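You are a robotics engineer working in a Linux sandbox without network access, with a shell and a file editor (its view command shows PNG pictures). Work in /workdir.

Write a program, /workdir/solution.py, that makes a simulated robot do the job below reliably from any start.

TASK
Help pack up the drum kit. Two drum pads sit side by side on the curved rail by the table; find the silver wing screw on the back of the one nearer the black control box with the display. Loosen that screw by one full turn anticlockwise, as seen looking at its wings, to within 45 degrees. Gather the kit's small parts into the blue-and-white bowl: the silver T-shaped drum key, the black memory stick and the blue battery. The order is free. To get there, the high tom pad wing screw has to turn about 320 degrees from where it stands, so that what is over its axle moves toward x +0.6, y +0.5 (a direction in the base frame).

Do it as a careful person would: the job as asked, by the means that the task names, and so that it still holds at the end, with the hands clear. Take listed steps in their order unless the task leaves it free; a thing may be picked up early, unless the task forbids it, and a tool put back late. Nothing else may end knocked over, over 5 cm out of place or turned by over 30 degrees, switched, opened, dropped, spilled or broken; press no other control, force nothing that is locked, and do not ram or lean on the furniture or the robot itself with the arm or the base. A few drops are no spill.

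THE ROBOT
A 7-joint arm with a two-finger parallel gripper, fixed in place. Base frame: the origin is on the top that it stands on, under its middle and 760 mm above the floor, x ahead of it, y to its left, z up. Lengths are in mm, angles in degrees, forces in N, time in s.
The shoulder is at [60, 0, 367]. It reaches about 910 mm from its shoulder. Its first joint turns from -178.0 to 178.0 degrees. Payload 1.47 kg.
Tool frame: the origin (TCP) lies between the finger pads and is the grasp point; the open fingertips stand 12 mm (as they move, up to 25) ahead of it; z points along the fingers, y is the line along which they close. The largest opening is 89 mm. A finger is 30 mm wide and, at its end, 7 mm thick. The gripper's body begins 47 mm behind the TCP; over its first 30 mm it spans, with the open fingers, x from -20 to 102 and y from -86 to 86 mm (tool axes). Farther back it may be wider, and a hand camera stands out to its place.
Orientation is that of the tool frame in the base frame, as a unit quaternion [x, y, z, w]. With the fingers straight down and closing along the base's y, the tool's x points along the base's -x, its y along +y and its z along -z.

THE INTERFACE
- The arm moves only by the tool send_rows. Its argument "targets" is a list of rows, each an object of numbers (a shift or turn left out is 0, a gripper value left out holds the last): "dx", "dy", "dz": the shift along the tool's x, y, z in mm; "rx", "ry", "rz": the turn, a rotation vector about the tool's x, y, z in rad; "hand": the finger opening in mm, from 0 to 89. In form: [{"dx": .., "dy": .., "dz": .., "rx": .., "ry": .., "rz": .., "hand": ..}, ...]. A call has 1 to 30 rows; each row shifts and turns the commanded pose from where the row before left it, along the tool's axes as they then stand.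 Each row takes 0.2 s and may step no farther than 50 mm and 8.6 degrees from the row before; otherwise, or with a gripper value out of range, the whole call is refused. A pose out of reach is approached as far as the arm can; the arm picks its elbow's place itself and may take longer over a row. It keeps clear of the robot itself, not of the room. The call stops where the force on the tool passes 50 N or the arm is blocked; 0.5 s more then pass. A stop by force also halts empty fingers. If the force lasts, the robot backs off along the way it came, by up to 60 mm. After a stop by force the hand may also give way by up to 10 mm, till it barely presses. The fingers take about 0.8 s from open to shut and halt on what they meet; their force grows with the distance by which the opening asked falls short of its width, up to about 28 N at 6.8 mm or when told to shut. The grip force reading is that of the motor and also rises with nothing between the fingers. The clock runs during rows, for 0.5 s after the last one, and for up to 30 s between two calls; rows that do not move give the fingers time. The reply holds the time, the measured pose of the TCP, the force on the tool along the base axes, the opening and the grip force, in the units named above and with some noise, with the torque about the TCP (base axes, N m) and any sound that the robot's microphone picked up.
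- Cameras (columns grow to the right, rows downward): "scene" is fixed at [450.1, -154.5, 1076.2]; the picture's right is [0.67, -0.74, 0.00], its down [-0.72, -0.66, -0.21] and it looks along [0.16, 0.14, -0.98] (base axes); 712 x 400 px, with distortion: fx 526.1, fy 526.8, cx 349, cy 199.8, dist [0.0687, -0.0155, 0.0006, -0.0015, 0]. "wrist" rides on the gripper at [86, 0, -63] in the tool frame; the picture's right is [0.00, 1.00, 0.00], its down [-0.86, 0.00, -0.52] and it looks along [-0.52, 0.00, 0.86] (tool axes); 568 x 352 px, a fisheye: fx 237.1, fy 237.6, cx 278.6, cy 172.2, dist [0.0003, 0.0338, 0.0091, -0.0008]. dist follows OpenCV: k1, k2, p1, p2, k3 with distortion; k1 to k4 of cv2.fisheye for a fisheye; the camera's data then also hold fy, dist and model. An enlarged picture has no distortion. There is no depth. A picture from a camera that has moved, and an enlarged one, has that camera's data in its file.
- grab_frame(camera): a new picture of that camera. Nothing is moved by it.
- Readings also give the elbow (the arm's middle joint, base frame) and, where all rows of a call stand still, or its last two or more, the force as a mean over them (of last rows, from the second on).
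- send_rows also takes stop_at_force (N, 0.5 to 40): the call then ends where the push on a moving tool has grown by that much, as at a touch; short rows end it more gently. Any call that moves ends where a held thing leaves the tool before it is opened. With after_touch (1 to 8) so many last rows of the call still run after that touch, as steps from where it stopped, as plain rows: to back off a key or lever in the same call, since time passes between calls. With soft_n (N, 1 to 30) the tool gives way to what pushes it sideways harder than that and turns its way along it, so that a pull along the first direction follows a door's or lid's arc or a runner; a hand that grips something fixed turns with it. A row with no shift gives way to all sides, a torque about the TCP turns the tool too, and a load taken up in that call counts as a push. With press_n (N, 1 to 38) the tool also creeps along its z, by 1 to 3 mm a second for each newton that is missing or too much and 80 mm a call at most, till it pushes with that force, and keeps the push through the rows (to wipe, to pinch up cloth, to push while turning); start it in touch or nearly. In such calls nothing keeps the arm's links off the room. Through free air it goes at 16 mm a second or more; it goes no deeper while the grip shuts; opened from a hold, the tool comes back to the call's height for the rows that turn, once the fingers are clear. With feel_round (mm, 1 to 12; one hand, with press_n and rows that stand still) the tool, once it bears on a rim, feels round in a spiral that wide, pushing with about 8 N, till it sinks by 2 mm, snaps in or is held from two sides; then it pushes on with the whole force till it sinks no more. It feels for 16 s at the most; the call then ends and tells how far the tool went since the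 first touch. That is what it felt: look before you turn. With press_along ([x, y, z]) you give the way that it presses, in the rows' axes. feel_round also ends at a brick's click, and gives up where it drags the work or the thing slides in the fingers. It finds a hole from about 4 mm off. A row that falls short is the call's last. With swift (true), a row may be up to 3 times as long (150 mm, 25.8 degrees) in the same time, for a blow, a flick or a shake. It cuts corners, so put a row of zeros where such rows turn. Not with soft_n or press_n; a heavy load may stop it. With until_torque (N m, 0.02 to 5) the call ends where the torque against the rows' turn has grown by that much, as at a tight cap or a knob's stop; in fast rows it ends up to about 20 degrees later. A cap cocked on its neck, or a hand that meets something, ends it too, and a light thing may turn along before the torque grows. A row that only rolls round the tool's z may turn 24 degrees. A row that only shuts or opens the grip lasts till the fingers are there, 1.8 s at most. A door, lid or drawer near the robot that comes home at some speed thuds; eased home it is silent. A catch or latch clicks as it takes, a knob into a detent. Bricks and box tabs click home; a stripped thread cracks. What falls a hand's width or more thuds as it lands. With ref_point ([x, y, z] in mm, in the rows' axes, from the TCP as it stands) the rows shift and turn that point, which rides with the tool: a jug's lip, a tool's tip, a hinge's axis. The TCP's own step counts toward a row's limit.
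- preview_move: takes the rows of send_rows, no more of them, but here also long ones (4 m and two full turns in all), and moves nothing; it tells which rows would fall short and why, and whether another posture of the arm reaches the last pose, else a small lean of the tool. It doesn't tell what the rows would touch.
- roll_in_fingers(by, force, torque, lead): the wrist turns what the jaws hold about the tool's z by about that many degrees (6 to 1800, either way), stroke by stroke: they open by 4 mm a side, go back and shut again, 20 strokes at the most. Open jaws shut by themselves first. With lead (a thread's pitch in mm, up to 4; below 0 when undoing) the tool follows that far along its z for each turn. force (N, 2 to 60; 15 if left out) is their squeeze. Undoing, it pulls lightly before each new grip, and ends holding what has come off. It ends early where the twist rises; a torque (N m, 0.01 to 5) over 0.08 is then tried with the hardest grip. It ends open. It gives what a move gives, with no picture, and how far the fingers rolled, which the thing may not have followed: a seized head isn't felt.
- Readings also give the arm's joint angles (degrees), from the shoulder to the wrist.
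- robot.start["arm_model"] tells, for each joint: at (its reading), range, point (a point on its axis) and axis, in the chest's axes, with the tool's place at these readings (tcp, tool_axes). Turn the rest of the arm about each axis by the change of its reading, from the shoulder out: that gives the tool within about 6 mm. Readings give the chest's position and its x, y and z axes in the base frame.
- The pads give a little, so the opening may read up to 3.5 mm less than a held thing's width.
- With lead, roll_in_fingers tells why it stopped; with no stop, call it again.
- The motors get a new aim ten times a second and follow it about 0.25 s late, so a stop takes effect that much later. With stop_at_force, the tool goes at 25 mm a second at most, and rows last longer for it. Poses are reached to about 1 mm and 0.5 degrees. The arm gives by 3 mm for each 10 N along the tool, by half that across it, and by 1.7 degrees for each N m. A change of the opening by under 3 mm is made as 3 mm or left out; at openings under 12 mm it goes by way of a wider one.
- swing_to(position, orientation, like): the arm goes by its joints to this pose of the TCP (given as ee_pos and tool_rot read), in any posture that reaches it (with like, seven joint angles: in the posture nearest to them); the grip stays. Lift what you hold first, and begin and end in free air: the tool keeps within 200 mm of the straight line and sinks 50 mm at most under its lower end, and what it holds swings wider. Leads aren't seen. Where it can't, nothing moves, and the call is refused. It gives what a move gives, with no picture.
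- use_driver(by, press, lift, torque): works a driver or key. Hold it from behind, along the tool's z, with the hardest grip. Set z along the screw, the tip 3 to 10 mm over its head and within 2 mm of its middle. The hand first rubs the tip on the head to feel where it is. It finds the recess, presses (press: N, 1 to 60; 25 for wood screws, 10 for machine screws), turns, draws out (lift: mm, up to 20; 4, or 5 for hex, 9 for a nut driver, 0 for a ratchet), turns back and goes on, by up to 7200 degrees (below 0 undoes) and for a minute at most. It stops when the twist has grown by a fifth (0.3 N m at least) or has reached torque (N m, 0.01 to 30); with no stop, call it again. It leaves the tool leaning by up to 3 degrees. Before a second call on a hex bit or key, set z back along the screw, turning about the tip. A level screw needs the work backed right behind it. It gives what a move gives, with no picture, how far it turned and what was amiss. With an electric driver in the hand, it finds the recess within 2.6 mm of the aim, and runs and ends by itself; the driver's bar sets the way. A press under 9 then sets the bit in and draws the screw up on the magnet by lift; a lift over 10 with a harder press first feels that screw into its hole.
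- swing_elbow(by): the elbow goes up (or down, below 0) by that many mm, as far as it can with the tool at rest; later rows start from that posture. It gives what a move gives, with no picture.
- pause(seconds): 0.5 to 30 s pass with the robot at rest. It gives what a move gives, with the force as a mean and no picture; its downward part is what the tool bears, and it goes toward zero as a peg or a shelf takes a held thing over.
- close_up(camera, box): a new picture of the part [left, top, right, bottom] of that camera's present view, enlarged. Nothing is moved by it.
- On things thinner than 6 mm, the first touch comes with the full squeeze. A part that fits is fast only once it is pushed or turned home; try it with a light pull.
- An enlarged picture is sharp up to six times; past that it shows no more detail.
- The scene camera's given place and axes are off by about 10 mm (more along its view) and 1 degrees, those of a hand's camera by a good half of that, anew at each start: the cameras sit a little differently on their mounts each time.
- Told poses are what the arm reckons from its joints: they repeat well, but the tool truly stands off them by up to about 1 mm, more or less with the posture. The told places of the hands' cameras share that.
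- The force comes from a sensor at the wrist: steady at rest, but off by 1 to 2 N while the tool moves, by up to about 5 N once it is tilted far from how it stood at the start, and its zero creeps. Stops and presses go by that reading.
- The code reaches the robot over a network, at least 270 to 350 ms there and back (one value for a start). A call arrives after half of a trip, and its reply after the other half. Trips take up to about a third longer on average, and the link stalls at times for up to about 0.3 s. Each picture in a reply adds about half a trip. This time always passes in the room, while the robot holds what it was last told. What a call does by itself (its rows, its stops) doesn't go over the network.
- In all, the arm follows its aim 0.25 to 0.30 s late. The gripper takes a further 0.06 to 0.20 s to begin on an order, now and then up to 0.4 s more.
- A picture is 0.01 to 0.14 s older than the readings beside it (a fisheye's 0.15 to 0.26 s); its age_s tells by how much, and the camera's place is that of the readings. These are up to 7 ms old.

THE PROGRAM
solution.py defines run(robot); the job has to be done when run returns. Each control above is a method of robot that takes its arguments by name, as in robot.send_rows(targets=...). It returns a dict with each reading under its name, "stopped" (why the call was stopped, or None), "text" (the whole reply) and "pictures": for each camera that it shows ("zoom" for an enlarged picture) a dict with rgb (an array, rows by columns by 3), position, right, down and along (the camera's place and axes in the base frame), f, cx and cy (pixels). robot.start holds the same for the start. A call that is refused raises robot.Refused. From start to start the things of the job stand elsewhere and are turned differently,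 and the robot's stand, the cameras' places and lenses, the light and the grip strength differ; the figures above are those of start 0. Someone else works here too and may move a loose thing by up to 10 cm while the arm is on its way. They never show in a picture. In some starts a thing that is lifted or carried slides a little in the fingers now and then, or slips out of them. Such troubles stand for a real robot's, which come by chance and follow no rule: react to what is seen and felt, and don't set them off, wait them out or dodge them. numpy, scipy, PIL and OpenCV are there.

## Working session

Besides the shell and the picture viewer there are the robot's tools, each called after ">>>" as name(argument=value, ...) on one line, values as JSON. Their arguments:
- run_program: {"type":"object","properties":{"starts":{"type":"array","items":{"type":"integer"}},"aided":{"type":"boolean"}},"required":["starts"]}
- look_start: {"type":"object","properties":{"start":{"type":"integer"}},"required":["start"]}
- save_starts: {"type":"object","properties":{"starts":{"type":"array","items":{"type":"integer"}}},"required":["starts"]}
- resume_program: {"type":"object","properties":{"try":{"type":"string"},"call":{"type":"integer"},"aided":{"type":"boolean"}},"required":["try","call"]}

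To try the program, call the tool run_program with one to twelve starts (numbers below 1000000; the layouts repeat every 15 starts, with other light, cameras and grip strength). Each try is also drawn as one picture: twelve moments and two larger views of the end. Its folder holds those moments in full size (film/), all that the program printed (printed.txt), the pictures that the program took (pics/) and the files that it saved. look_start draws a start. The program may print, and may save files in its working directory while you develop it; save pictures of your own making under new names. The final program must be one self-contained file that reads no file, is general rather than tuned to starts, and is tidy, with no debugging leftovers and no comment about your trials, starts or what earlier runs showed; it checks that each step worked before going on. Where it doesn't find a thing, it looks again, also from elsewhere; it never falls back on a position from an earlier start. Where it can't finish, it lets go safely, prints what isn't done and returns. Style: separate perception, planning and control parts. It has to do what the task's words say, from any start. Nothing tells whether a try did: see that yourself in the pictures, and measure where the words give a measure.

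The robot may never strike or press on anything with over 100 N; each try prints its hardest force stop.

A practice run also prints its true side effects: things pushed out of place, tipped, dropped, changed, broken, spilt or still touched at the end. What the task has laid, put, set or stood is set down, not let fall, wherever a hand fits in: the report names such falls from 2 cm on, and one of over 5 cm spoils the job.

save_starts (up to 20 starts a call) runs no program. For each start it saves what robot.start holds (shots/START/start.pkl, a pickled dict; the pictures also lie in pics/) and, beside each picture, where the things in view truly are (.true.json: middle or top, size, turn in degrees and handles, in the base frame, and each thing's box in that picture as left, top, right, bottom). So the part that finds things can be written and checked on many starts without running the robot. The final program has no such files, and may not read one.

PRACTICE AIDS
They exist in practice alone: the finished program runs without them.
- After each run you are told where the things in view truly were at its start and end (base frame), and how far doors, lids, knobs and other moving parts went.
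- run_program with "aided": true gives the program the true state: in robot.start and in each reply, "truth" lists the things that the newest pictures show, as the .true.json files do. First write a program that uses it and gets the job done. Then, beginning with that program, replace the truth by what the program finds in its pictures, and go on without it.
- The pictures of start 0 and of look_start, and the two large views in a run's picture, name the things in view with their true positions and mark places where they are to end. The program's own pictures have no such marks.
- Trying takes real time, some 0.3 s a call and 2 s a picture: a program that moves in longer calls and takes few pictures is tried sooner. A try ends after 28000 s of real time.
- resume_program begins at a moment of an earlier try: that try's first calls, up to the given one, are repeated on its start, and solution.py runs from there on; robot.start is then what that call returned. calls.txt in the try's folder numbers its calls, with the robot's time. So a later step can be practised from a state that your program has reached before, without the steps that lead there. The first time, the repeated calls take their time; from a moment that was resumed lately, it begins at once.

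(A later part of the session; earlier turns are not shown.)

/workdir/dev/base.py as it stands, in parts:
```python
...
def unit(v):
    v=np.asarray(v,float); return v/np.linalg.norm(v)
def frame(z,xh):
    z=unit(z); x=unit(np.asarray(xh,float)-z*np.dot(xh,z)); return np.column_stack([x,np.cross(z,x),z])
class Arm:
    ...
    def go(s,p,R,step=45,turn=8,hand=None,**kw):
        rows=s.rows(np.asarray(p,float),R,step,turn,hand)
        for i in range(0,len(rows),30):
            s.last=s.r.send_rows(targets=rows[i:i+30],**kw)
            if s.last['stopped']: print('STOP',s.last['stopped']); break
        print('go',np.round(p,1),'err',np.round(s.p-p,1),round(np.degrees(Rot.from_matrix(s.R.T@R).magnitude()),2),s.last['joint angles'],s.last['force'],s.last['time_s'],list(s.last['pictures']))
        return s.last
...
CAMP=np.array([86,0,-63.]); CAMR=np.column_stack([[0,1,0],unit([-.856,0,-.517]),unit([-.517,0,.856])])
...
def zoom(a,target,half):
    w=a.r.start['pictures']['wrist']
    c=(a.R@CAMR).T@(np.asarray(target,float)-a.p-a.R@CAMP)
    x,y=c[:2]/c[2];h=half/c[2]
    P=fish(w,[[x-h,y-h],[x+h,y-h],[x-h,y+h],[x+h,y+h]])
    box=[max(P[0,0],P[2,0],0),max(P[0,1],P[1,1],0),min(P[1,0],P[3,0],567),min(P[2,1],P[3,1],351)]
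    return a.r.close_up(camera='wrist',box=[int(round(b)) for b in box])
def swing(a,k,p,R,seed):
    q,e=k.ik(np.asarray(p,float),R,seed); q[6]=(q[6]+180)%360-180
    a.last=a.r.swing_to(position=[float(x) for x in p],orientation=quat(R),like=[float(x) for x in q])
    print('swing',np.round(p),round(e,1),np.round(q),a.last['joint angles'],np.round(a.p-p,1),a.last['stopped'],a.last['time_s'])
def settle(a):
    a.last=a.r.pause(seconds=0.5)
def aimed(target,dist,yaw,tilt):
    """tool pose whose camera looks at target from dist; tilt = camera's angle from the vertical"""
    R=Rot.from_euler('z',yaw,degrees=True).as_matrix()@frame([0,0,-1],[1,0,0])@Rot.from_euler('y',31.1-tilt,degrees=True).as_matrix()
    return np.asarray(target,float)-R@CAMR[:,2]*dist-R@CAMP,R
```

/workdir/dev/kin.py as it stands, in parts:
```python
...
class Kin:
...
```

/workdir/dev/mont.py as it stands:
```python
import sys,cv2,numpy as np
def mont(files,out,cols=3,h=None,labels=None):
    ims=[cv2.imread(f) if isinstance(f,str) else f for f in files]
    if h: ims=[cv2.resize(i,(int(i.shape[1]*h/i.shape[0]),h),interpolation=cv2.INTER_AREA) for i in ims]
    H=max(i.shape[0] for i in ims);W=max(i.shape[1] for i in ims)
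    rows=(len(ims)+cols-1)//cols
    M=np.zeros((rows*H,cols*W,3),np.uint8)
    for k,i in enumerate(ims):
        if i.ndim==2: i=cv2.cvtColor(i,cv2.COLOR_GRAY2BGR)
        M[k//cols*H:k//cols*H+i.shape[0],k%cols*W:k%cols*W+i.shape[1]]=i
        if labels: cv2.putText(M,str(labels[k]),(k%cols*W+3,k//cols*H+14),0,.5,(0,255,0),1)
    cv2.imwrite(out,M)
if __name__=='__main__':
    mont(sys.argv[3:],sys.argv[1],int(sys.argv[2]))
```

View /workdir/v/a.png

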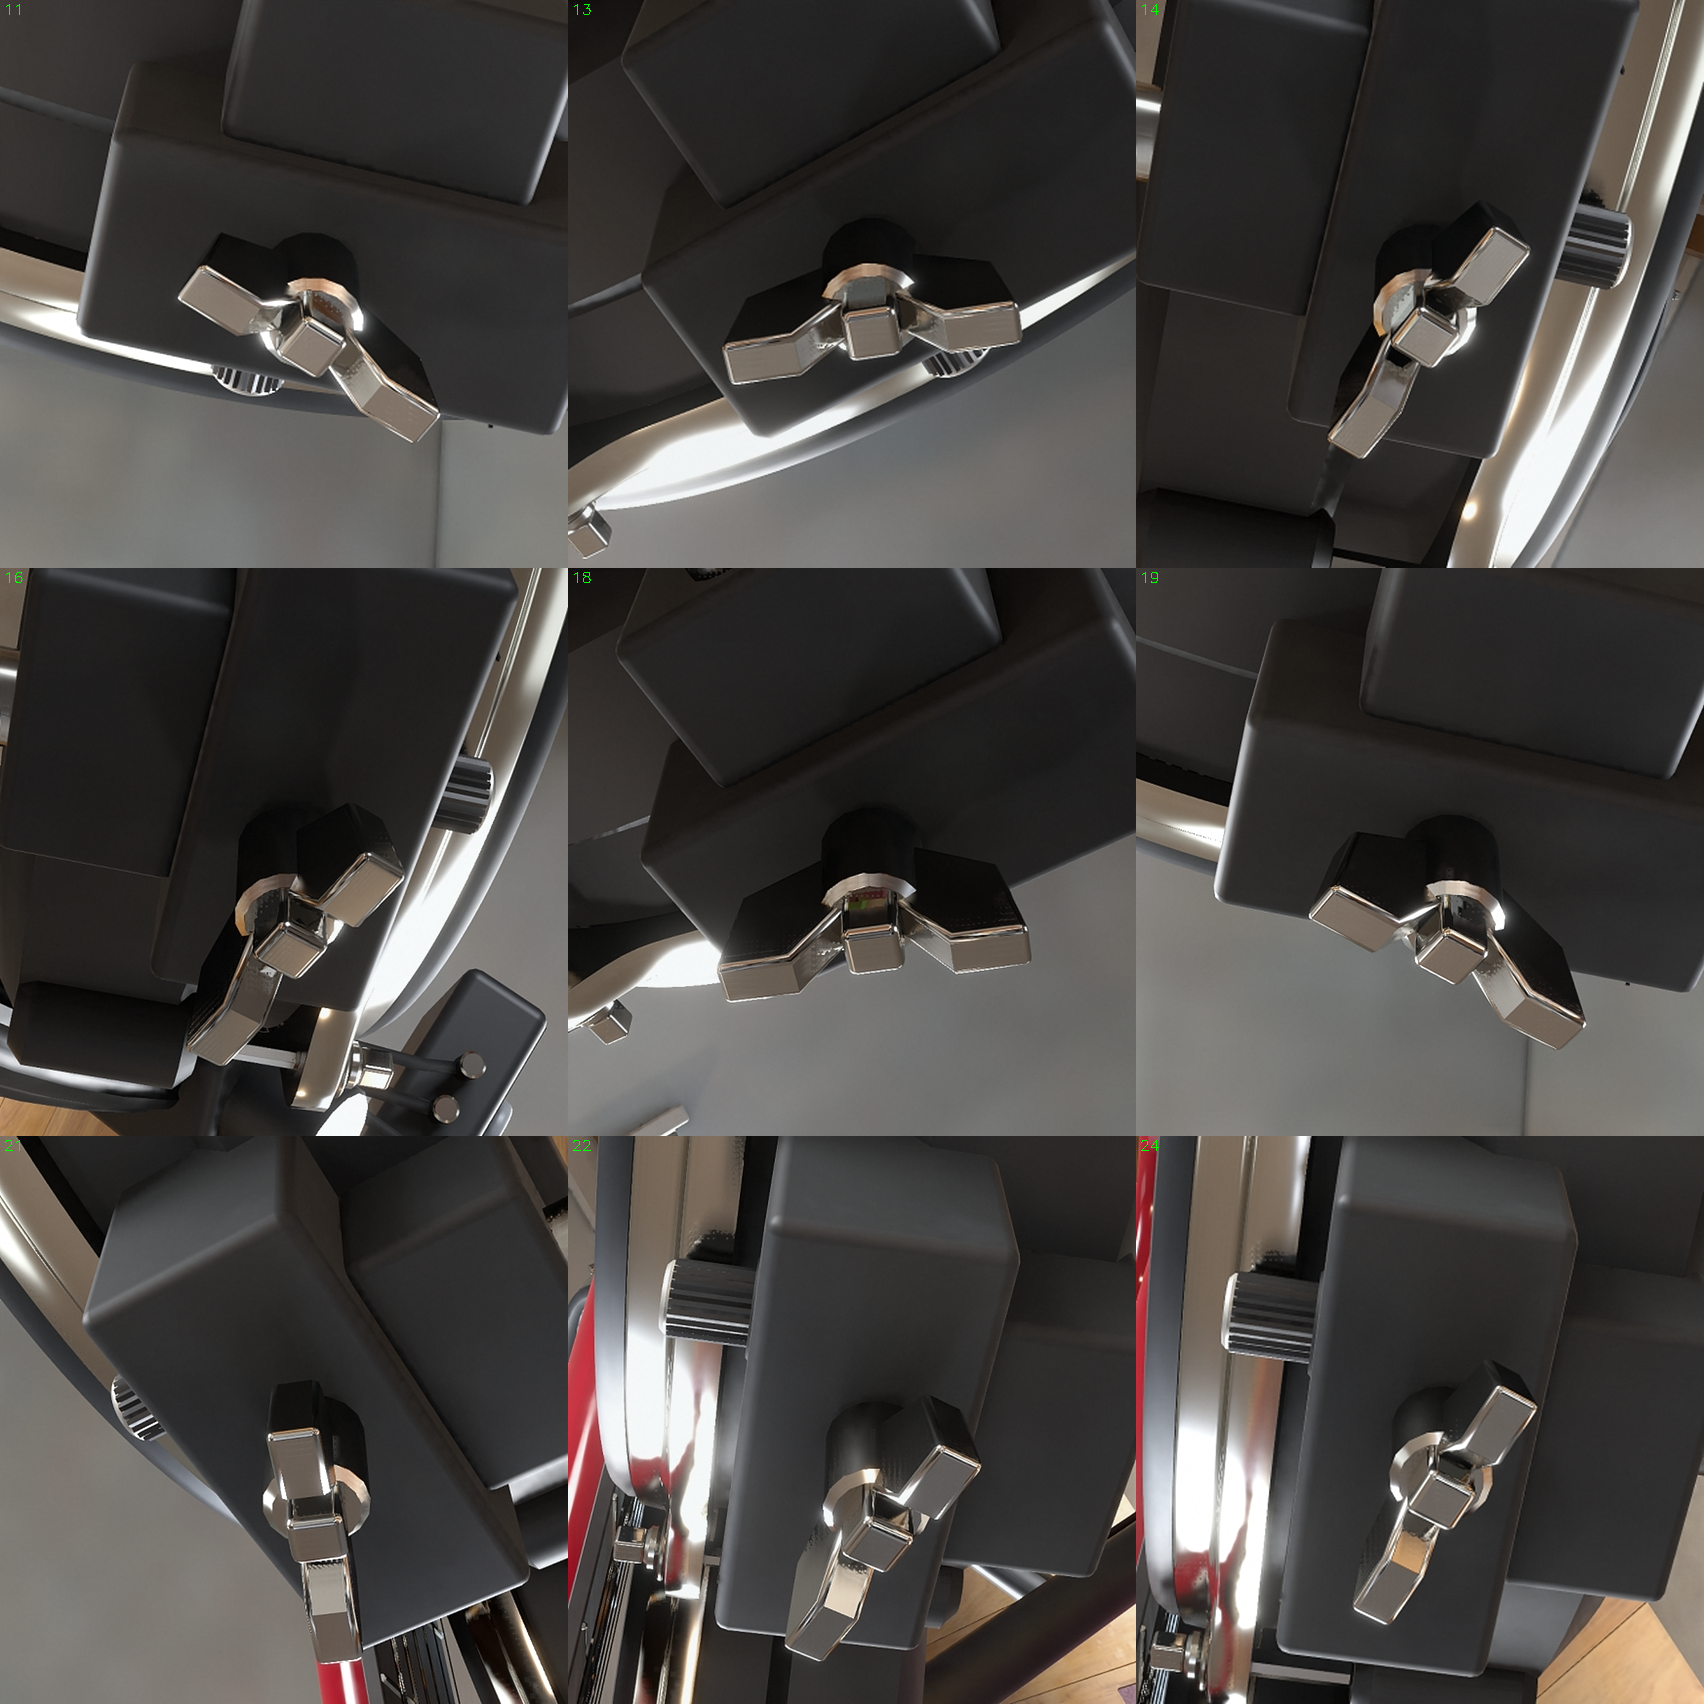

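View /workdir/v/b.png

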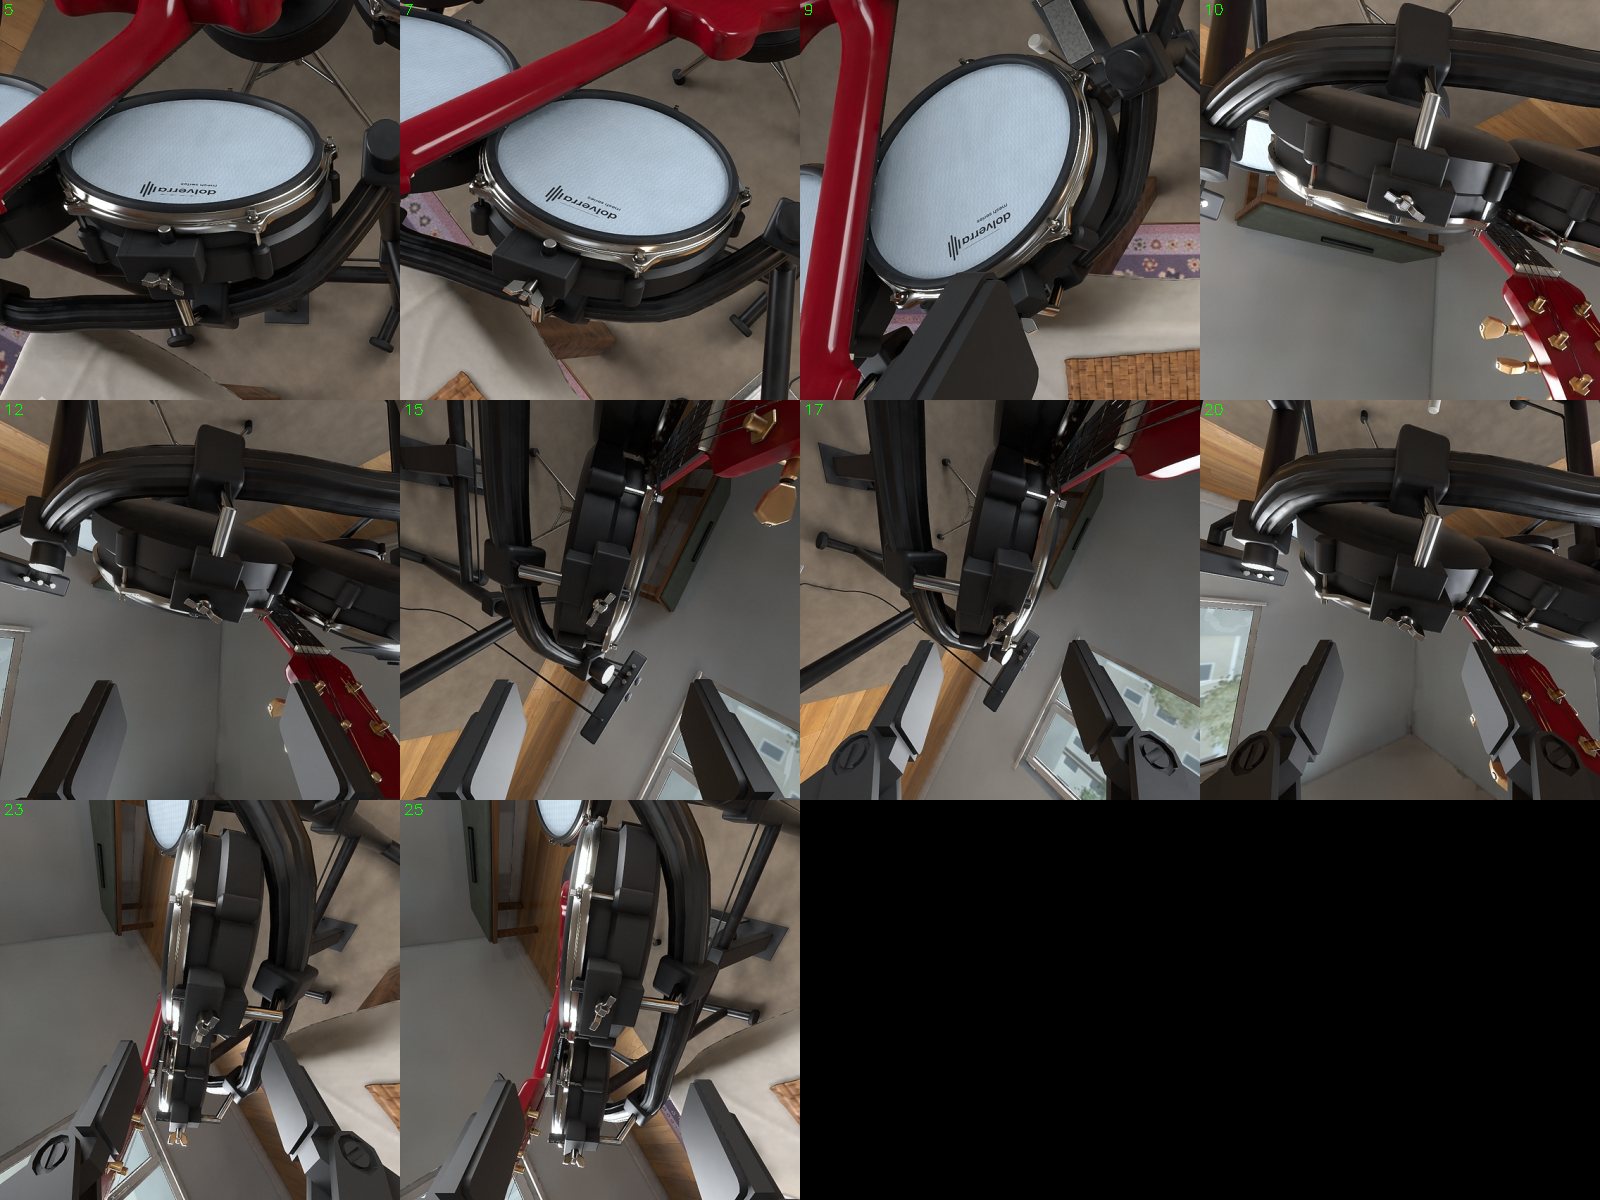

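```bash
cd /workdir; cat > dev/cal0.py <<'EOF'
import pickle,sys,itertools
sys.path.insert(0,'dev')
from base import *
from scipy.optimize import least_squares
np.set_printoptions(suppress=True,precision=2,linewidth=200)
class V:
    def __init__(s,d,corr=np.zeros(6)):
        s.d=d; s.A0=np.column_stack([d['right'],d['down'],d['along']]); u,_,vt=np.linalg.svd(s.A0); s.A0=u@vt; s.c0=np.array(d['position']); s.set(corr); s.rgb=d['rgb']
    def set(s,corr):
        s.A=s.A0@Rot.from_rotvec(np.radians(corr[3:6])).as_matrix(); s.c=s.c0+s.A0@corr[:3]; return s
    def proj(s,P):
        q=(np.asarray(P)-s.c)@s.A; return q[...,:2]/q[...,2:]*s.d['f']+[s.d['cx'],s.d['cy']]
    def rays(s,uv):
        uv=np.asarray(uv,float); x=(uv-[s.d['cx'],s.d['cy']])/s.d['f']; return np.concatenate([x,np.ones(x.shape[:-1]+(1,))],-1)@s.A.T
    def plane(s,uv,z):
        r=s.rays(uv); return s.c+r*((z-s.c[2])/r[...,2:])
def calib(vs,T):
    g=np.arange(-250,250,0.8); X,Y=np.meshgrid(T[0]+g,T[1]-g); G=np.dstack([X,Y,np.full(X.shape,3.)])
    sift=cv2.SIFT_create(3000); F=[]
    for v in vs:
        m=v.proj(G).astype('f4'); o=cv2.remap(cv2.cvtColor(v.rgb,cv2.COLOR_RGB2GRAY),m[...,0],m[...,1],cv2.INTER_CUBIC)
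        kp,de=sift.detectAndCompute(o,None); xy=np.array([k.pt for k in kp])
        W=np.c_[T[0]+g[0]+xy[:,0]*.8,T[1]-g[0]-xy[:,1]*.8,np.full(len(xy),3.)]
        F.append((W,de,v.proj(W)))
    M=[]
    for i,j in itertools.combinations(range(len(vs)),2):
        m=cv2.BFMatcher().knnMatch(F[i][1],F[j][1],k=2)
        I=np.array([(a.queryIdx,a.trainIdx) for a,b in m if a.distance<.75*b.distance])
        I=I[np.linalg.norm(F[i][0][I[:,0]]-F[j][0][I[:,1]],axis=1)<40]
        M.append((i,j,F[i][2][I[:,0]],F[j][2][I[:,1]]))
    print([len(m[2]) for m in M])
    def res(x,h=None):
        for v in vs: v.set(x[:6])
        return np.concatenate([(vs[i].plane(a,x[6] if h is None else h)-vs[j].plane(b,x[6] if h is None else h))[:,:2].ravel() for i,j,a,b in M])
    out=[]
    for h in [None,3.]:
        x=np.zeros(7)
        for fs in [3,.5]: x=least_squares(res,x,loss='cauchy',f_scale=fs,args=(h,)).x
        print(h,x,np.median(np.abs(res(x,h)))); out.append(x[:6])
    return out
if __name__=='__main__':
    for r in sys.argv[1:]:
        D=pickle.load(open(r+'/data.pkl','rb'))
        o=calib([V(d) for d in D if d['tag']=='table'],[600,110])
        np.save(r+'/corr.npy',o[1])
    vs=[V(dict(json.load(open(f'runs/003_start0/pics/{n:03d}_zoom.json')),rgb=cv2.imread(f'runs/003_start0/pics/{n:03d}_zoom.png')[...,::-1].copy())) for n in (3,7,11,15,19)]
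    calib(vs,[600,110])
EOF
time python3 dev/cal0.py runs/004_start0
```

```text
[1012, 722, 509, 1070, 815, 1030]
None [-0.56 -4.08 24.38  0.13 -0.12  0.34  2.37] 0.10857906026632236
3.0 [-0.47 -3.91 22.4   0.13 -0.13  0.38  0.  ] 0.11729142874484921
[955, 1081, 1219, 1105, 714, 734, 579, 907, 1182, 803]
None [-1.21 -3.95 35.95  0.12 -0.02  0.06  2.39] 0.16106723997052086
3.0 [-1.33 -3.81 22.55  0.13 -0.01  0.03  0.  ] 0.18706616344687177
real	0m3.344s
user	0m5.733s
sys	0m0.223s
```

```bash
cd /workdir; cat > dev/e4.py <<'EOF'
def run(robot):
    a=Arm(robot); k=Kin(robot.start); D=[]; TR={}
    def keep(tag,rep,cam='zoom'):
        D.append(dict(rep['pictures'][cam],tag=tag,p=a.p,R=a.R,gap=a.last['finger_gap'],truth=rep.get('truth')))
        for t in rep.get('truth',[]): TR[t['name']]=t
    for t in robot.start['truth']: TR[t['name']]=t
    nat=[0,20,0,110,0,70,0]
    def campose(cam,yaw,tilt):
        R=aimed([0,0,0],0,yaw,tilt)[1]; return np.array(cam)-R@CAMP,R
    try:
        for cam,yaw,tilt in [([560,-280,620],-45,0),([650,-440,600],-45,-5)]:
            swing(a,k,*campose(cam,yaw,tilt),nat); settle(a)
            keep('kit',robot.grab_frame(camera='wrist'),'wrist')
            keep('pad',zoom(a,[820,-340,90],220))
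            keep('box',zoom(a,[520,-680,300],200))
        for T,yaw,tilt in [([600,-10,0],-80,12),([620,130,0],0,0),([600,270,0],80,12)]:
            p,R=aimed(T,450,yaw,tilt)
            swing(a,k,p,R,nat); settle(a)
            keep('table',zoom(a,T,280))
        for n in ['small patterned bowl','memory stick','aa battery','drum key']:
            T=np.array(TR[n]['centre'])
            p,R=aimed(T,230,np.degrees(np.arctan2(T[1],T[0]-60)),8)
            a.go(p,R); settle(a)
            keep(n,zoom(a,T,90))
        sc=TR['high tom pad wing screw']
        c=np.array(sc['centre']); ax=unit(sc['axis'])
        R0=frame(ax,[-1,0,0])
        Rt=lambda th:R0@Rot.from_euler('z',-th,degrees=True).as_matrix()
        a.go([560,0,330],a.R)
        swing(a,k,c-ax*160,Rt(-60),[-18,54,0,77,-82,27,-79]); settle(a)
        keep('far',zoom(a,c,70))
        for d,th in [(110,-140),(110,-60),(110,20)]:
            a.go(c-ax*d,Rt(th),hand=70); settle(a)
            keep('screw',zoom(a,c,45))
    finally:
        pickle.dump(D,open('data.pkl','wb'))
EOF
sed -i "s/^        print('go'/        if 0: print('go'/; s/^    print('swing'/    if e>1 or a.last['stopped']: print('swing'/" dev/base.py
cat dev/base.py dev/kin.py dev/e4.py > solution.py
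```

```text
(no output)
```

>>> run_program(starts=[100,101,102,103], aided=true)

```text
start 100: the program ran to its end; ended at 61 s after 44 calls; force stops 0; side effects: none; picture: runs/005_start100/film.png
truly, at the start (base frame, mm): high tom pad wing screw middle [772.0, -231.0, 159.0], turned to -40.0 degrees (shut -1080.0, open 375.0); drum key middle [768.0, 11.0, 8.0], turned -6.0 degrees; small patterned bowl middle [538.0, 250.0, 18.0], turned -151.0 degrees; memory stick middle [760.0, 233.0, 5.0], turned 0.0 degrees; aa battery middle [718.0, 90.0, 10.0], turned -71.0 degrees; pouch flap middle [419.0, 82.0, 17.0], turned to 22.0 degrees (shut 0.0, open 150.0); pouch leather middle [528.0, 29.0, 6.0], turned to -0.0 degrees (shut -70.0, open 70.0); leather tool pouch middle [423.0, 74.0, 8.0], turned 0.0 degrees; pouch leather middle [486.0, 57.0, 6.0], turned to -0.1 degrees (shut -70.0, open 70.0); pouch leather middle [569.0, 6.0, 6.0], turned to 0.0 degrees (shut -70.0, open 70.0); d string tuning peg middle [840.0, -176.0, 295.0], turned to -0.0 degrees (shut 0.0, open 360.0); pouch leather middle [608.0, -20.0, 6.0], turned to -0.0 degrees (shut -70.0, open 70.0); bamboo placemat middle [583.0, 40.0, 1.0], turned 0.0 degrees
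truly, at the end (base frame, mm): high tom pad wing screw middle [772.0, -231.0, 159.0], turned to -40.0 degrees (shut -1080.0, open 375.0); drum key middle [768.0, 11.0, 8.0], turned -6.0 degrees; small patterned bowl middle [538.0, 250.0, 18.0], turned -151.0 degrees; memory stick middle [760.0, 233.0, 5.0], turned 0.0 degrees; aa battery middle [718.0, 90.0, 10.0], turned -71.0 degrees; d string tuning peg middle [840.0, -176.0, 295.0], turned to -0.0 degrees (shut 0.0, open 360.0); a string tuning peg middle [851.0, -196.0, 268.0], turned to -0.0 degrees (shut 0.0, open 360.0); high tom pad sensitivity knob middle [791.0, -265.0, 156.0], turned to 135.0 degrees (shut 0.0, open 270.0); low e string tuning peg middle [858.0, -218.0, 241.0], turned to -0.0 degrees (shut 0.0, open 360.0); high tom pad tension screw middle [740.0, -318.0, 144.0], turned to 0.0 degrees (shut 0.0, open 360.0); high tom pad tension screw middle [880.0, -253.0, 150.0], turned to 0.0 degrees (shut 0.0, open 360.0); b string tuning peg middle [946.0, -156.0, 270.0], turned to -0.0 degrees (shut 0.0, open 360.0); g string tuning peg middle [939.0, -135.0, 296.0], turned to -0.0 degrees (shut 0.0, open 360.0); pouch leather middle [608.0, -20.0, 6.0], turned to -0.0 degrees (shut -70.0, open 70.0); mid tom pad wing screw middle [1001.0, -114.0, 176.0], turned to 0.0 degrees (shut -1080.0, open 375.0); mid tom pad sensitivity knob middle [1025.0, -147.0, 181.0], turned to 135.0 degrees (shut 0.0, open 270.0)
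truly, parts that move: high tom pad wing screw turns from -1080 (shut) to 375 (open) degrees: -40 at the start, -40 to -40 on the way, -40 at the end; pouch flap turns from 0 (shut) to 150 (open) degrees: 22 at the start, 22 to 22 on the way, 22 at the end; pouch leather turns from -70 (shut) to 70 (open) degrees: -0 at the start, -0 to -0 on the way, -0 at the end; pouch leather turns from -70 (shut) to 70 (open) degrees: -0.1 at the start, -0.1 to -0.1 on the way, -0.1 at the end; pouch leather turns from -70 (shut) to 70 (open) degrees: 0 at the start, 0 to 0 on the way, 0 at the end; d string tuning peg turns from 0 (shut) to 360 (open) degrees: -0 at the start, -0 to -0 on the way, -0 at the end; pouch leather turns from -70 (shut) to 70 (open) degrees: -0 at the start, -0 to -0 on the way, -0 at the end; a string tuning peg turns from 0 (shut) to 360 (open) degrees: -0 at the start, -0 to -0 on the way, -0 at the end

start 101: the program ran to its end; ended at 63 s after 44 calls; force stops 0; side effects: none; picture: runs/005_start101/film.png
truly, at the start (base frame, mm): high tom pad wing screw middle [722.0, -231.0, 159.0], turned to -40.0 degrees (shut -1080.0, open 375.0); drum key middle [544.0, 119.0, 8.0], turned 98.0 degrees; small patterned bowl middle [564.0, 257.0, 18.0], turned 12.0 degrees; memory stick middle [710.0, 233.0, 5.0], turned 0.0 degrees; aa battery middle [634.0, 75.0, 10.0], turned 23.0 degrees; pouch leather middle [478.0, 29.0, 6.0], turned to -0.0 degrees (shut -70.0, open 70.0); pouch leather middle [436.0, 57.0, 6.0], turned to -0.1 degrees (shut -70.0, open 70.0); pouch flap middle [369.0, 82.0, 17.0], turned to 22.0 degrees (shut 0.0, open 150.0); pouch leather middle [519.0, 6.0, 6.0], turned to 0.0 degrees (shut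 -70.0, open 70.0); leather tool pouch middle [373.0, 74.0, 8.0], turned 0.0 degrees; bamboo placemat middle [533.0, 40.0, 1.0], turned 0.0 degrees; pouch leather middle [558.0, -20.0, 6.0], turned to -0.0 degrees (shut -70.0, open 70.0); d string tuning peg middle [790.0, -176.0, 295.0], turned to -0.0 degrees (shut 0.0, open 360.0); a string tuning peg middle [801.0, -196.0, 268.0], turned to -0.0 degrees (shut 0.0, open 360.0); teal mug middle [232.0, 216.0, 43.0], turned -33.0 degrees
truly, at the end (base frame, mm): high tom pad wing screw middle [722.0, -231.0, 159.0], turned to -40.0 degrees (shut -1080.0, open 375.0); drum key middle [544.0, 119.0, 8.0], turned 98.0 degrees; small patterned bowl middle [564.0, 257.0, 18.0], turned 12.0 degrees; memory stick middle [710.0, 233.0, 5.0], turned 0.0 degrees; aa battery middle [634.0, 75.0, 10.0], turned 23.0 degrees; d string tuning peg middle [790.0, -176.0, 295.0], turned to -0.0 degrees (shut 0.0, open 360.0); a string tuning peg middle [801.0, -196.0, 268.0], turned to -0.0 degrees (shut 0.0, open 360.0); high tom pad sensitivity knob middle [741.0, -265.0, 156.0], turned to 135.0 degrees (shut 0.0, open 270.0); low e string tuning peg middle [808.0, -218.0, 241.0], turned to -0.0 degrees (shut 0.0, open 360.0); high tom pad tension screw middle [690.0, -318.0, 144.0], turned to 0.0 degrees (shut 0.0, open 360.0); high tom pad tension screw middle [830.0, -253.0, 150.0], turned to 0.0 degrees (shut 0.0, open 360.0); g string tuning peg middle [889.0, -135.0, 296.0], turned to -0.0 degrees (shut 0.0, open 360.0); high e string tuning peg middle [907.0, -177.0, 241.0], turned to -0.0 degrees (shut 0.0, open 360.0); pouch leather middle [558.0, -20.0, 6.0], turned to -0.0 degrees (shut -70.0, open 70.0); mid tom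 pad wing screw middle [951.0, -114.0, 176.0], turned to 0.0 degrees (shut -1080.0, open 375.0); mid tom pad sensitivity knob middle [975.0, -147.0, 181.0], turned to 135.0 degrees (shut 0.0, open 270.0)
truly, parts that move: high tom pad wing screw turns from -1080 (shut) to 375 (open) degrees: -40 at the start, -40 to -40 on the way, -40 at the end; pouch leather turns from -70 (shut) to 70 (open) degrees: -0 at the start, -0 to -0 on the way, -0 at the end; pouch leather turns from -70 (shut) to 70 (open) degrees: -0.1 at the start, -0.1 to -0.1 on the way, -0.1 at the end; pouch flap turns from 0 (shut) to 150 (open) degrees: 22 at the start, 22 to 22 on the way, 22 at the end; pouch leather turns from -70 (shut) to 70 (open) degrees: 0 at the start, 0 to 0 on the way, 0 at the end; pouch leather turns from -70 (shut) to 70 (open) degrees: -0 at the start, -0 to -0 on the way, -0 at the end; d string tuning peg turns from 0 (shut) to 360 (open) degrees: -0 at the start, -0 to -0 on the way, -0 at the end; a string tuning peg turns from 0 (shut) to 360 (open) degrees: -0 at the start, -0 to -0 on the way, -0 at the end

start 102: the program ran to its end; ended at 61 s after 44 calls; force stops 0; side effects: none; picture: runs/005_start102/film.png
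truly, at the start (base frame, mm): high tom pad wing screw middle [772.0, -231.0, 159.0], turned to -40.0 degrees (shut -1080.0, open 375.0); drum key middle [530.0, 92.0, 8.0], turned -110.0 degrees; small patterned bowl middle [485.0, 255.0, 18.0], turned 3.0 degrees; memory stick middle [760.0, 233.0, 5.0], turned 0.0 degrees; aa battery middle [591.0, 95.0, 10.0], turned 80.0 degrees
truly, at the end (base frame, mm): high tom pad wing screw middle [772.0, -231.0, 159.0], turned to -40.0 degrees (shut -1080.0, open 375.0); drum key middle [530.0, 92.0, 8.0], turned -110.0 degrees; small patterned bowl middle [485.0, 255.0, 18.0], turned 3.0 degrees; memory stick middle [760.0, 233.0, 5.0], turned 0.0 degrees; aa battery middle [591.0, 95.0, 10.0], turned 80.0 degrees; d string tuning peg middle [840.0, -176.0, 295.0], turned to -0.0 degrees (shut 0.0, open 360.0); a string tuning peg middle [851.0, -196.0, 268.0], turned to -0.0 degrees (shut 0.0, open 360.0); high tom pad sensitivity knob middle [791.0, -265.0, 156.0], turned to 135.0 degrees (shut 0.0, open 270.0); low e string tuning peg middle [858.0, -218.0, 241.0], turned to -0.0 degrees (shut 0.0, open 360.0); high tom pad tension screw middle [740.0, -318.0, 144.0], turned to 0.0 degrees (shut 0.0, open 360.0); high tom pad tension screw middle [880.0, -253.0, 150.0], turned to 0.0 degrees (shut 0.0, open 360.0); pouch leather middle [608.0, -20.0, 6.0], turned to -0.0 degrees (shut -70.0, open 70.0); mid tom pad wing screw middle [1001.0, -114.0, 176.0], turned to 0.0 degrees (shut -1080.0, open 375.0); mid tom pad sensitivity knob middle [1025.0, -147.0, 181.0], turned to 135.0 degrees (shut 0.0, open 270.0); pouch leather middle [569.0, 6.0, 6.0], turned to 0.0 degrees (shut -70.0, open 70.0); small clear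 bag middle [902.0, 0.0, 2.0]
truly, parts that move: high tom pad wing screw turns from -1080 (shut) to 375 (open) degrees: -40 at the start, -40 to -40 on the way, -40 at the end; d string tuning peg turns from 0 (shut) to 360 (open) degrees: -0 at the start, -0 to -0 on the way, -0 at the end; a string tuning peg turns from 0 (shut) to 360 (open) degrees: -0 at the start, -0 to -0 on the way, -0 at the end; low e string tuning peg turns from 0 (shut) to 360 (open) degrees: -0 at the start, -0 to -0 on the way, -0 at the end; high tom pad tension screw turns from 0 (shut) to 360 (open) degrees: 0 at the start, 0 to 0 on the way, 0 at the end; high tom pad sensitivity knob turns from 0 (shut) to 270 (open) degrees: 135 at the start, 135 to 135 on the way, 135 at the end; pouch leather turns from -70 (shut) to 70 (open) degrees: -0 at the start, -0 to -0 on the way, -0 at the end; g string tuning peg turns from 0 (shut) to 360 (open) degrees: -0 at the start, -0 to -0 on the way, -0 at the end

start 103: the program ran to its end; ended at 60 s after 44 calls; force stops 0; side effects: none; picture: runs/005_start103/film.png
truly, at the start (base frame, mm): high tom pad wing screw middle [772.0, -231.0, 159.0], turned to -40.0 degrees (shut -1080.0, open 375.0); drum key middle [736.0, 74.0, 8.0], turned -141.0 degrees; small patterned bowl middle [614.0, 257.0, 18.0], turned 12.0 degrees; memory stick middle [760.0, 233.0, 5.0], turned 0.0 degrees; aa battery middle [568.0, 140.0, 10.0], turned -31.0 degrees; teal mug middle [282.0, 216.0, 43.0], turned -33.0 degrees
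truly, at the end (base frame, mm): high tom pad wing screw middle [772.0, -231.0, 159.0], turned to -40.0 degrees (shut -1080.0, open 375.0); drum key middle [736.0, 74.0, 8.0], turned -141.0 degrees; small patterned bowl middle [614.0, 257.0, 18.0], turned 12.0 degrees; memory stick middle [760.0, 233.0, 5.0], turned 0.0 degrees; aa battery middle [568.0, 140.0, 10.0], turned -31.0 degrees; d string tuning peg middle [840.0, -176.0, 295.0], turned to -0.0 degrees (shut 0.0, open 360.0); a string tuning peg middle [851.0, -196.0, 268.0], turned to -0.0 degrees (shut 0.0, open 360.0); high tom pad sensitivity knob middle [791.0, -265.0, 156.0], turned to 135.0 degrees (shut 0.0, open 270.0); low e string tuning peg middle [858.0, -218.0, 241.0], turned to -0.0 degrees (shut 0.0, open 360.0); high tom pad tension screw middle [740.0, -318.0, 144.0], turned to 0.0 degrees (shut 0.0, open 360.0); high tom pad tension screw middle [880.0, -253.0, 150.0], turned to 0.0 degrees (shut 0.0, open 360.0); b string tuning peg middle [946.0, -156.0, 270.0], turned to -0.0 degrees (shut 0.0, open 360.0); g string tuning peg middle [939.0, -135.0, 296.0], turned to -0.0 degrees (shut 0.0, open 360.0); high e string tuning peg middle [957.0, -177.0, 241.0], turned to -0.0 degrees (shut 0.0, open 360.0); mid tom pad wing screw middle [1001.0, -114.0, 176.0], turned to 0.0 degrees (shut -1080.0, open 375.0); mid tom pad sensitivity knob middle [1025.0, -147.0, 181.0], turned to 135.0 degrees (shut 0.0, open 270.0)
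truly, parts that move: high tom pad wing screw turns from -1080 (shut) to 375 (open) degrees: -40 at the start, -40 to -40 on the way, -40 at the end; d string tuning peg turns from 0 (shut) to 360 (open) degrees: -0 at the start, -0 to -0 on the way, -0 at the end; a string tuning peg turns from 0 (shut) to 360 (open) degrees: -0 at the start, -0 to -0 on the way, -0 at the end; low e string tuning peg turns from 0 (shut) to 360 (open) degrees: -0 at the start, -0 to -0 on the way, -0 at the end; high tom pad sensitivity knob turns from 0 (shut) to 270 (open) degrees: 135 at the start, 135 to 135 on the way, 135 at the end; high tom pad tension screw turns from 0 (shut) to 360 (open) degrees: 0 at the start, 0 to 0 on the way, 0 at the end; pouch leather turns from -70 (shut) to 70 (open) degrees: -0 at the start, -0 to -0 on the way, -0 at the end; g string tuning peg turns from 0 (shut) to 360 (open) degrees: -0 at the start, -0 to -0 on the way, -0 at the end
```

```bash
cd /workdir; python3 - <<'EOF'
import pickle,sys
sys.path.insert(0,'dev')
from mont import mont
A=[];B=[]
for s in range(100,104):
    D=pickle.load(open(f'runs/005_start{s}/data.pkl','rb'))
    A+=[d['rgb'][...,::-1].copy() for d in D if d['tag'] in('kit',)]
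    B+=[d['rgb'][...,::-1].copy() for d in D if d['tag'] in('small patterned bowl','memory stick','aa battery','drum key','far')]
mont(A[:6],'v/a.png',2)
mont(B,'v/b.png',5,h=300)
EOF
```

```text
(no output)
```

View /workdir/v/a.png

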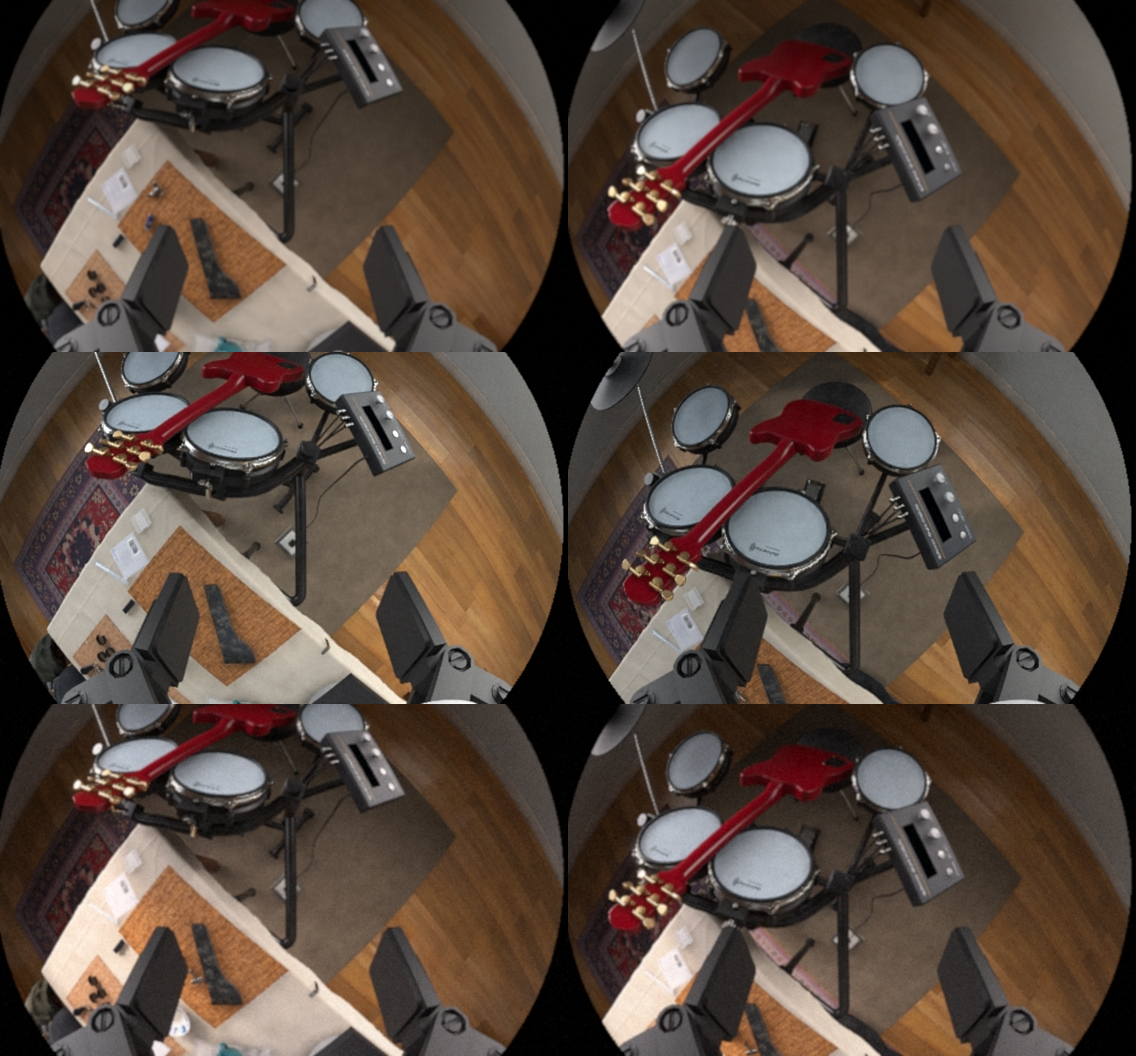

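View /workdir/v/b.png

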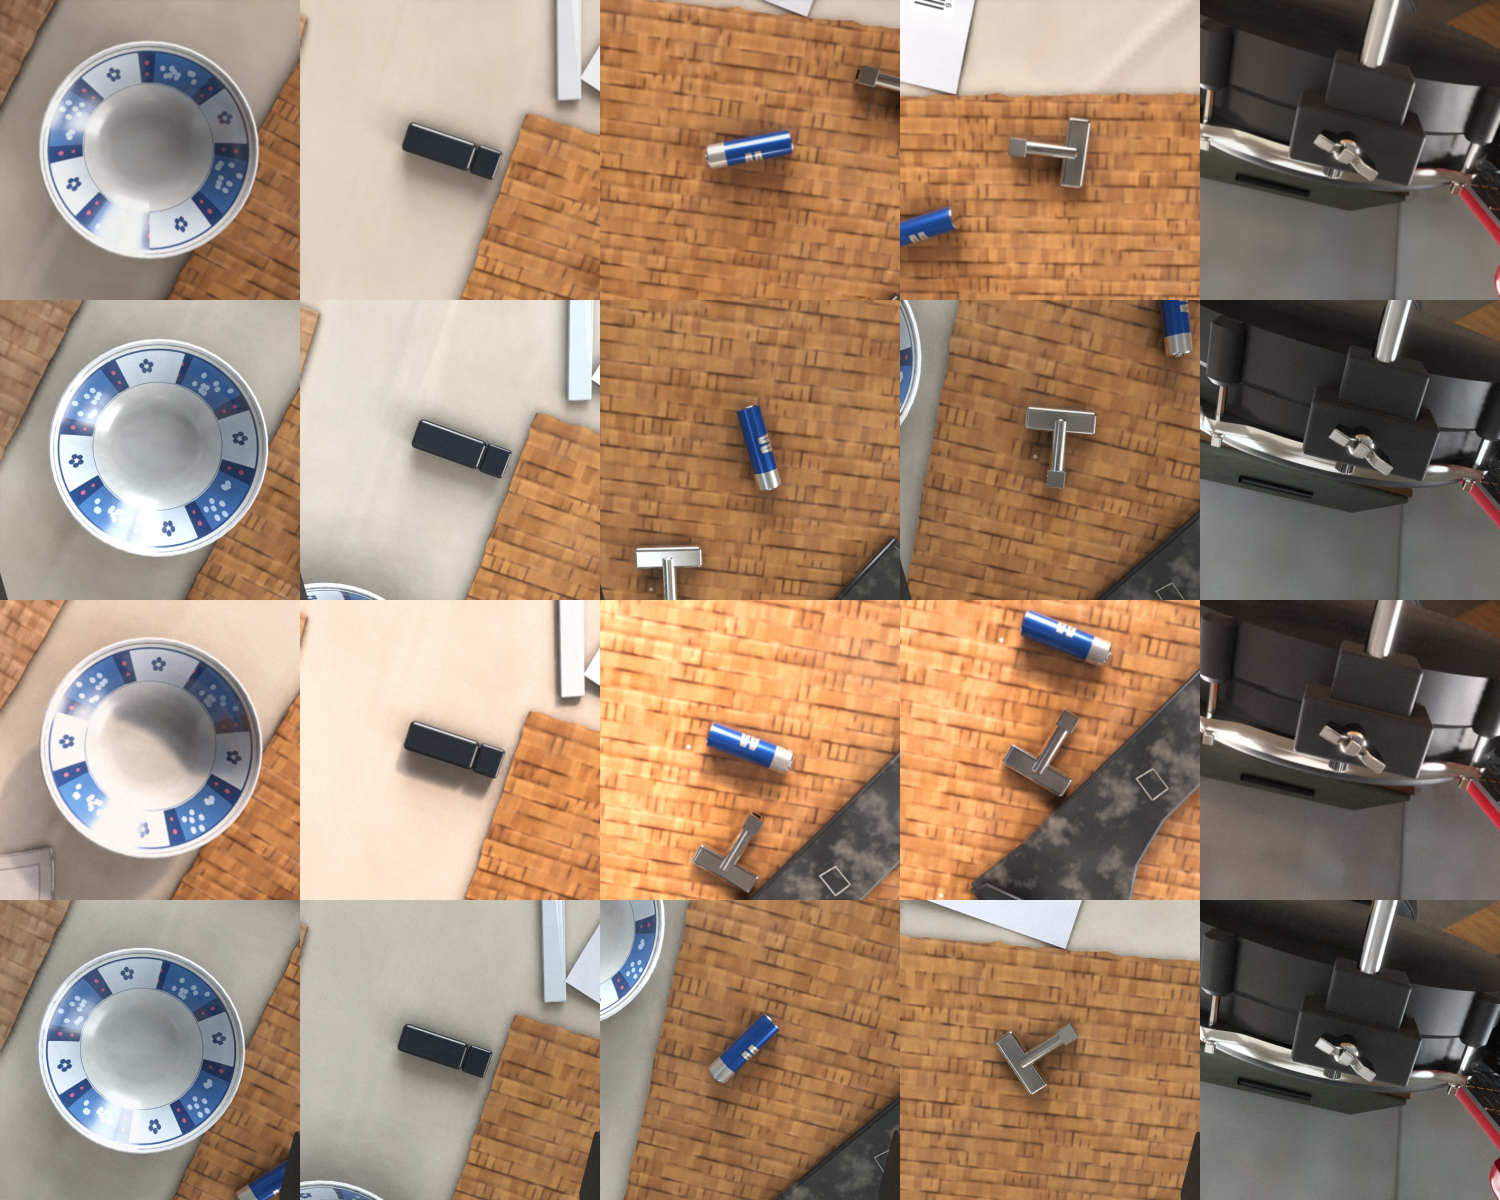

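```bash
cd /workdir; python3 - <<'EOF'
import re
s=open('dev/cal0.py').read()
s=s.replace("[:,:2].ravel() for i,j,a,b in M])","[:,:2].ravel()*900/(vs[i].c[2]+vs[j].c[2]-2*(x[6] if h is None else h)) for i,j,a,b in M])")
s=s[:s.index("    vs=[V(dict(json")]
s=s.replace("        I=I[np.linalg.norm","        if len(I)==0: continue\n        I=I[np.linalg.norm")
s=s.replace("        np.save(r","        o=calib([V(d) for d in D if d['tag'] in('table','aa battery','drum key')],[600,110])\n        np.save(r")
open('dev/cal0.py','w').write(s)
EOF
python3 dev/cal0.py runs/005_start10[0-3]
python3 - <<'EOF'
import pickle,sys,cv2,numpy as np
sys.path.insert(0,'/workdir/dev')
from mont import mont
D=pickle.load(open('/workdir/runs/004_start0/data.pkl','rb'))
ims=[]
for i in (11,13,14,24):
    im=cv2.resize(D[i]['rgb'][180:520,130:480,::-1],None,fx=2,fy=2,interpolation=cv2.INTER_CUBIC)
    for x in range(150,480,50): cv2.line(im,((x-130)*2,0),((x-130)*2,8),(0,255,0)); cv2.putText(im,str(x),((x-130)*2,20),0,.4,(0,255,0))
    for y in range(200,520,50): cv2.line(im,(0,(y-180)*2),(8,(y-180)*2),(0,255,0)); cv2.putText(im,str(y),(10,(y-180)*2),0,.4,(0,255,0))
    ims.append(im)
mont(ims,'/workdir/v/a.png',2)
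EOF
```

```text
[517, 118, 161]
None [ 2.64 -1.05  2.24 -0.32 -0.16  0.12  4.54] 0.11734194625116973
3.0 [ 2.59 -0.84  5.26 -0.32 -0.15  0.12  0.  ] 0.11763151197787315
[517, 118, 76, 67, 161, 117, 77, 20, 4, 94]
None [ 2.36 -1.02  4.61 -0.33 -0.13  0.1   3.34] 0.1468460840000474
3.0 [ 2.32 -1.04  5.04 -0.33 -0.13  0.1   0.  ] 0.15086516731002464
[828, 291, 370]
None [-4.21  3.16  5.32  0.25 -0.1   0.1   3.51] 0.13451704122715685
3.0 [-4.21  3.22  6.32  0.25 -0.1   0.1   0.  ] 0.13358368712931346
[828, 291, 211, 119, 370, 223, 165, 99, 81, 43]
None [-4.26  2.57  2.65  0.19 -0.1   0.08  5.01] 0.14708614175993362
3.0 [-4.44  2.15  5.56  0.15 -0.08  0.11  0.  ] 0.1923253869657508
[670, 259, 369]
None [ 1.88  1.63  7.82 -0.07 -0.51  0.24  2.63] 0.17730034617268076
3.0 [ 1.89  1.58  7.07 -0.07 -0.51  0.24  0.  ] 0.17589402765218914
[670, 259, 77, 66, 369, 100, 91, 26, 36, 184]
None [ 1.02  1.3   9.92 -0.12 -0.42  0.2   1.65] 0.2093103246360769
3.0 [ 1.12  1.69  7.98 -0.08 -0.43  0.19  0.  ] 0.22909831833114672
[788, 319, 416]
None [ 3.09  2.87 -8.94  0.48 -0.02 -0.17  4.45] 0.12814955348971974
3.0 [ 3.05  3.05 -6.05  0.48 -0.02 -0.17  0.  ] 0.1263520162459119
[788, 319, 142, 191, 416, 158, 203, 92, 92, 7]
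None [ 3.06  2.68 -9.26  0.46  0.02 -0.02  4.66] 0.17338901700377868
3.0 [ 2.98  2.51 -6.99  0.45  0.02 -0.02  0.  ] 0.21900777522619436
```

```bash
cd /workdir; cat > dev/tri.py <<'EOF'
from cal0 import *
D=pickle.load(open('runs/004_start0/data.pkl','rb'))
obs={11:((0,0),dict(a1=(205,265),a2=(179,297),a3=(240,333),h1=(303,316),h2=(278,347),h3=(321,375),h4=(344,343),b3=(358,403),b2=(417,442),b1=(439,413))),
13:((568,0),dict(a1=(724,346),a2=(731,384),a3=(803,371),a4=(798,335),h1=(845,311),h2=(850,360),h3=(899,355),h4=(895,306),b4=(946,310),b3=(950,349),b2=(1021,343),b1=(1016,303))),
14:((1136,0),dict(a1=(1329,437),a2=(1362,458),a3=(1403,411),b2=(1530,250),b1=(1497,227),b3=(1490,305),h1=(1391,343),h2=(1431,367),h3=(1460,330),h4=(1420,306))),
18:((568,568),dict(a1=(718,965),a2=(725,1002),a3=(800,993),a4=(792,956),h1=(845,931),h2=(850,975),h3=(904,970),h4=(901,925),b4=(949,935),b3=(956,972),b2=(1031,963),b1=(1027,926))),
24:((1136,1136),dict(a2=(1502,1385),a1=(1536,1404),a4=(1500,1462),a3=(1467,1443),h2=(1441,1477),h1=(1476,1494),h4=(1455,1528),h3=(1419,1510),b3=(1385,1562),b1=(1389,1623),b2=(1355,1607))),
22:((568,1136),dict(a2=(944,1446),a1=(981,1465),a4=(937,1519),h2=(876,1521),h1=(913,1539),h4=(884,1572),h3=(845,1552),b1=(821,1661),b2=(786,1646))),
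}
names=sorted({n for o in obs.values() for n in o[1]})
vs={i:V(D[i]) for i in obs}
c0=np.load('runs/004_start0/corr.npy'); c0[2]=0
def res(x):
    r=[]
    for i,(off,o) in obs.items():
        vs[i].set(x[:6])
        for n,uv in o.items(): r+=list(vs[i].proj(x[6:].reshape(-1,3)[names.index(n)])-(np.array(uv)-off))
    return np.r_[r,(x[:6]-c0)/[.5,.5,3,.05,.05,.05]]
x=least_squares(res,np.r_[c0,np.tile([770,-278,162.],len(names))],loss='soft_l1').x
print(x[:6],np.std(res(x)))
ax=unit([0.46,-0.62,-0.63]);R0=frame(ax,[-1,0,0])
P=(x[6:].reshape(-1,3)-[777,-287,152])@R0
for n,p in zip(names,P): print(n,p)
EOF
python3 dev/tri.py
```

```text
[-0.83 -3.5  16.13  0.13 -0.2   0.36] 2.0879164454158077
a1 [ 14.25   4.35 -21.76]
a2 [ 14.96  -0.07 -22.22]
a3 [  7.22  -0.62 -22.24]
a4 [  6.62   3.64 -21.95]
b1 [-16.58   1.29 -22.03]
b2 [-16.06  -3.06 -22.33]
b3 [ -8.57  -2.56 -21.97]
b4 [ -9.08   2.65 -22.46]
h1 [  1.38   3.6  -19.75]
h2 [  2.2   -1.17 -20.52]
h3 [ -3.33  -1.94 -20.19]
h4 [ -3.96   2.98 -19.74]
```

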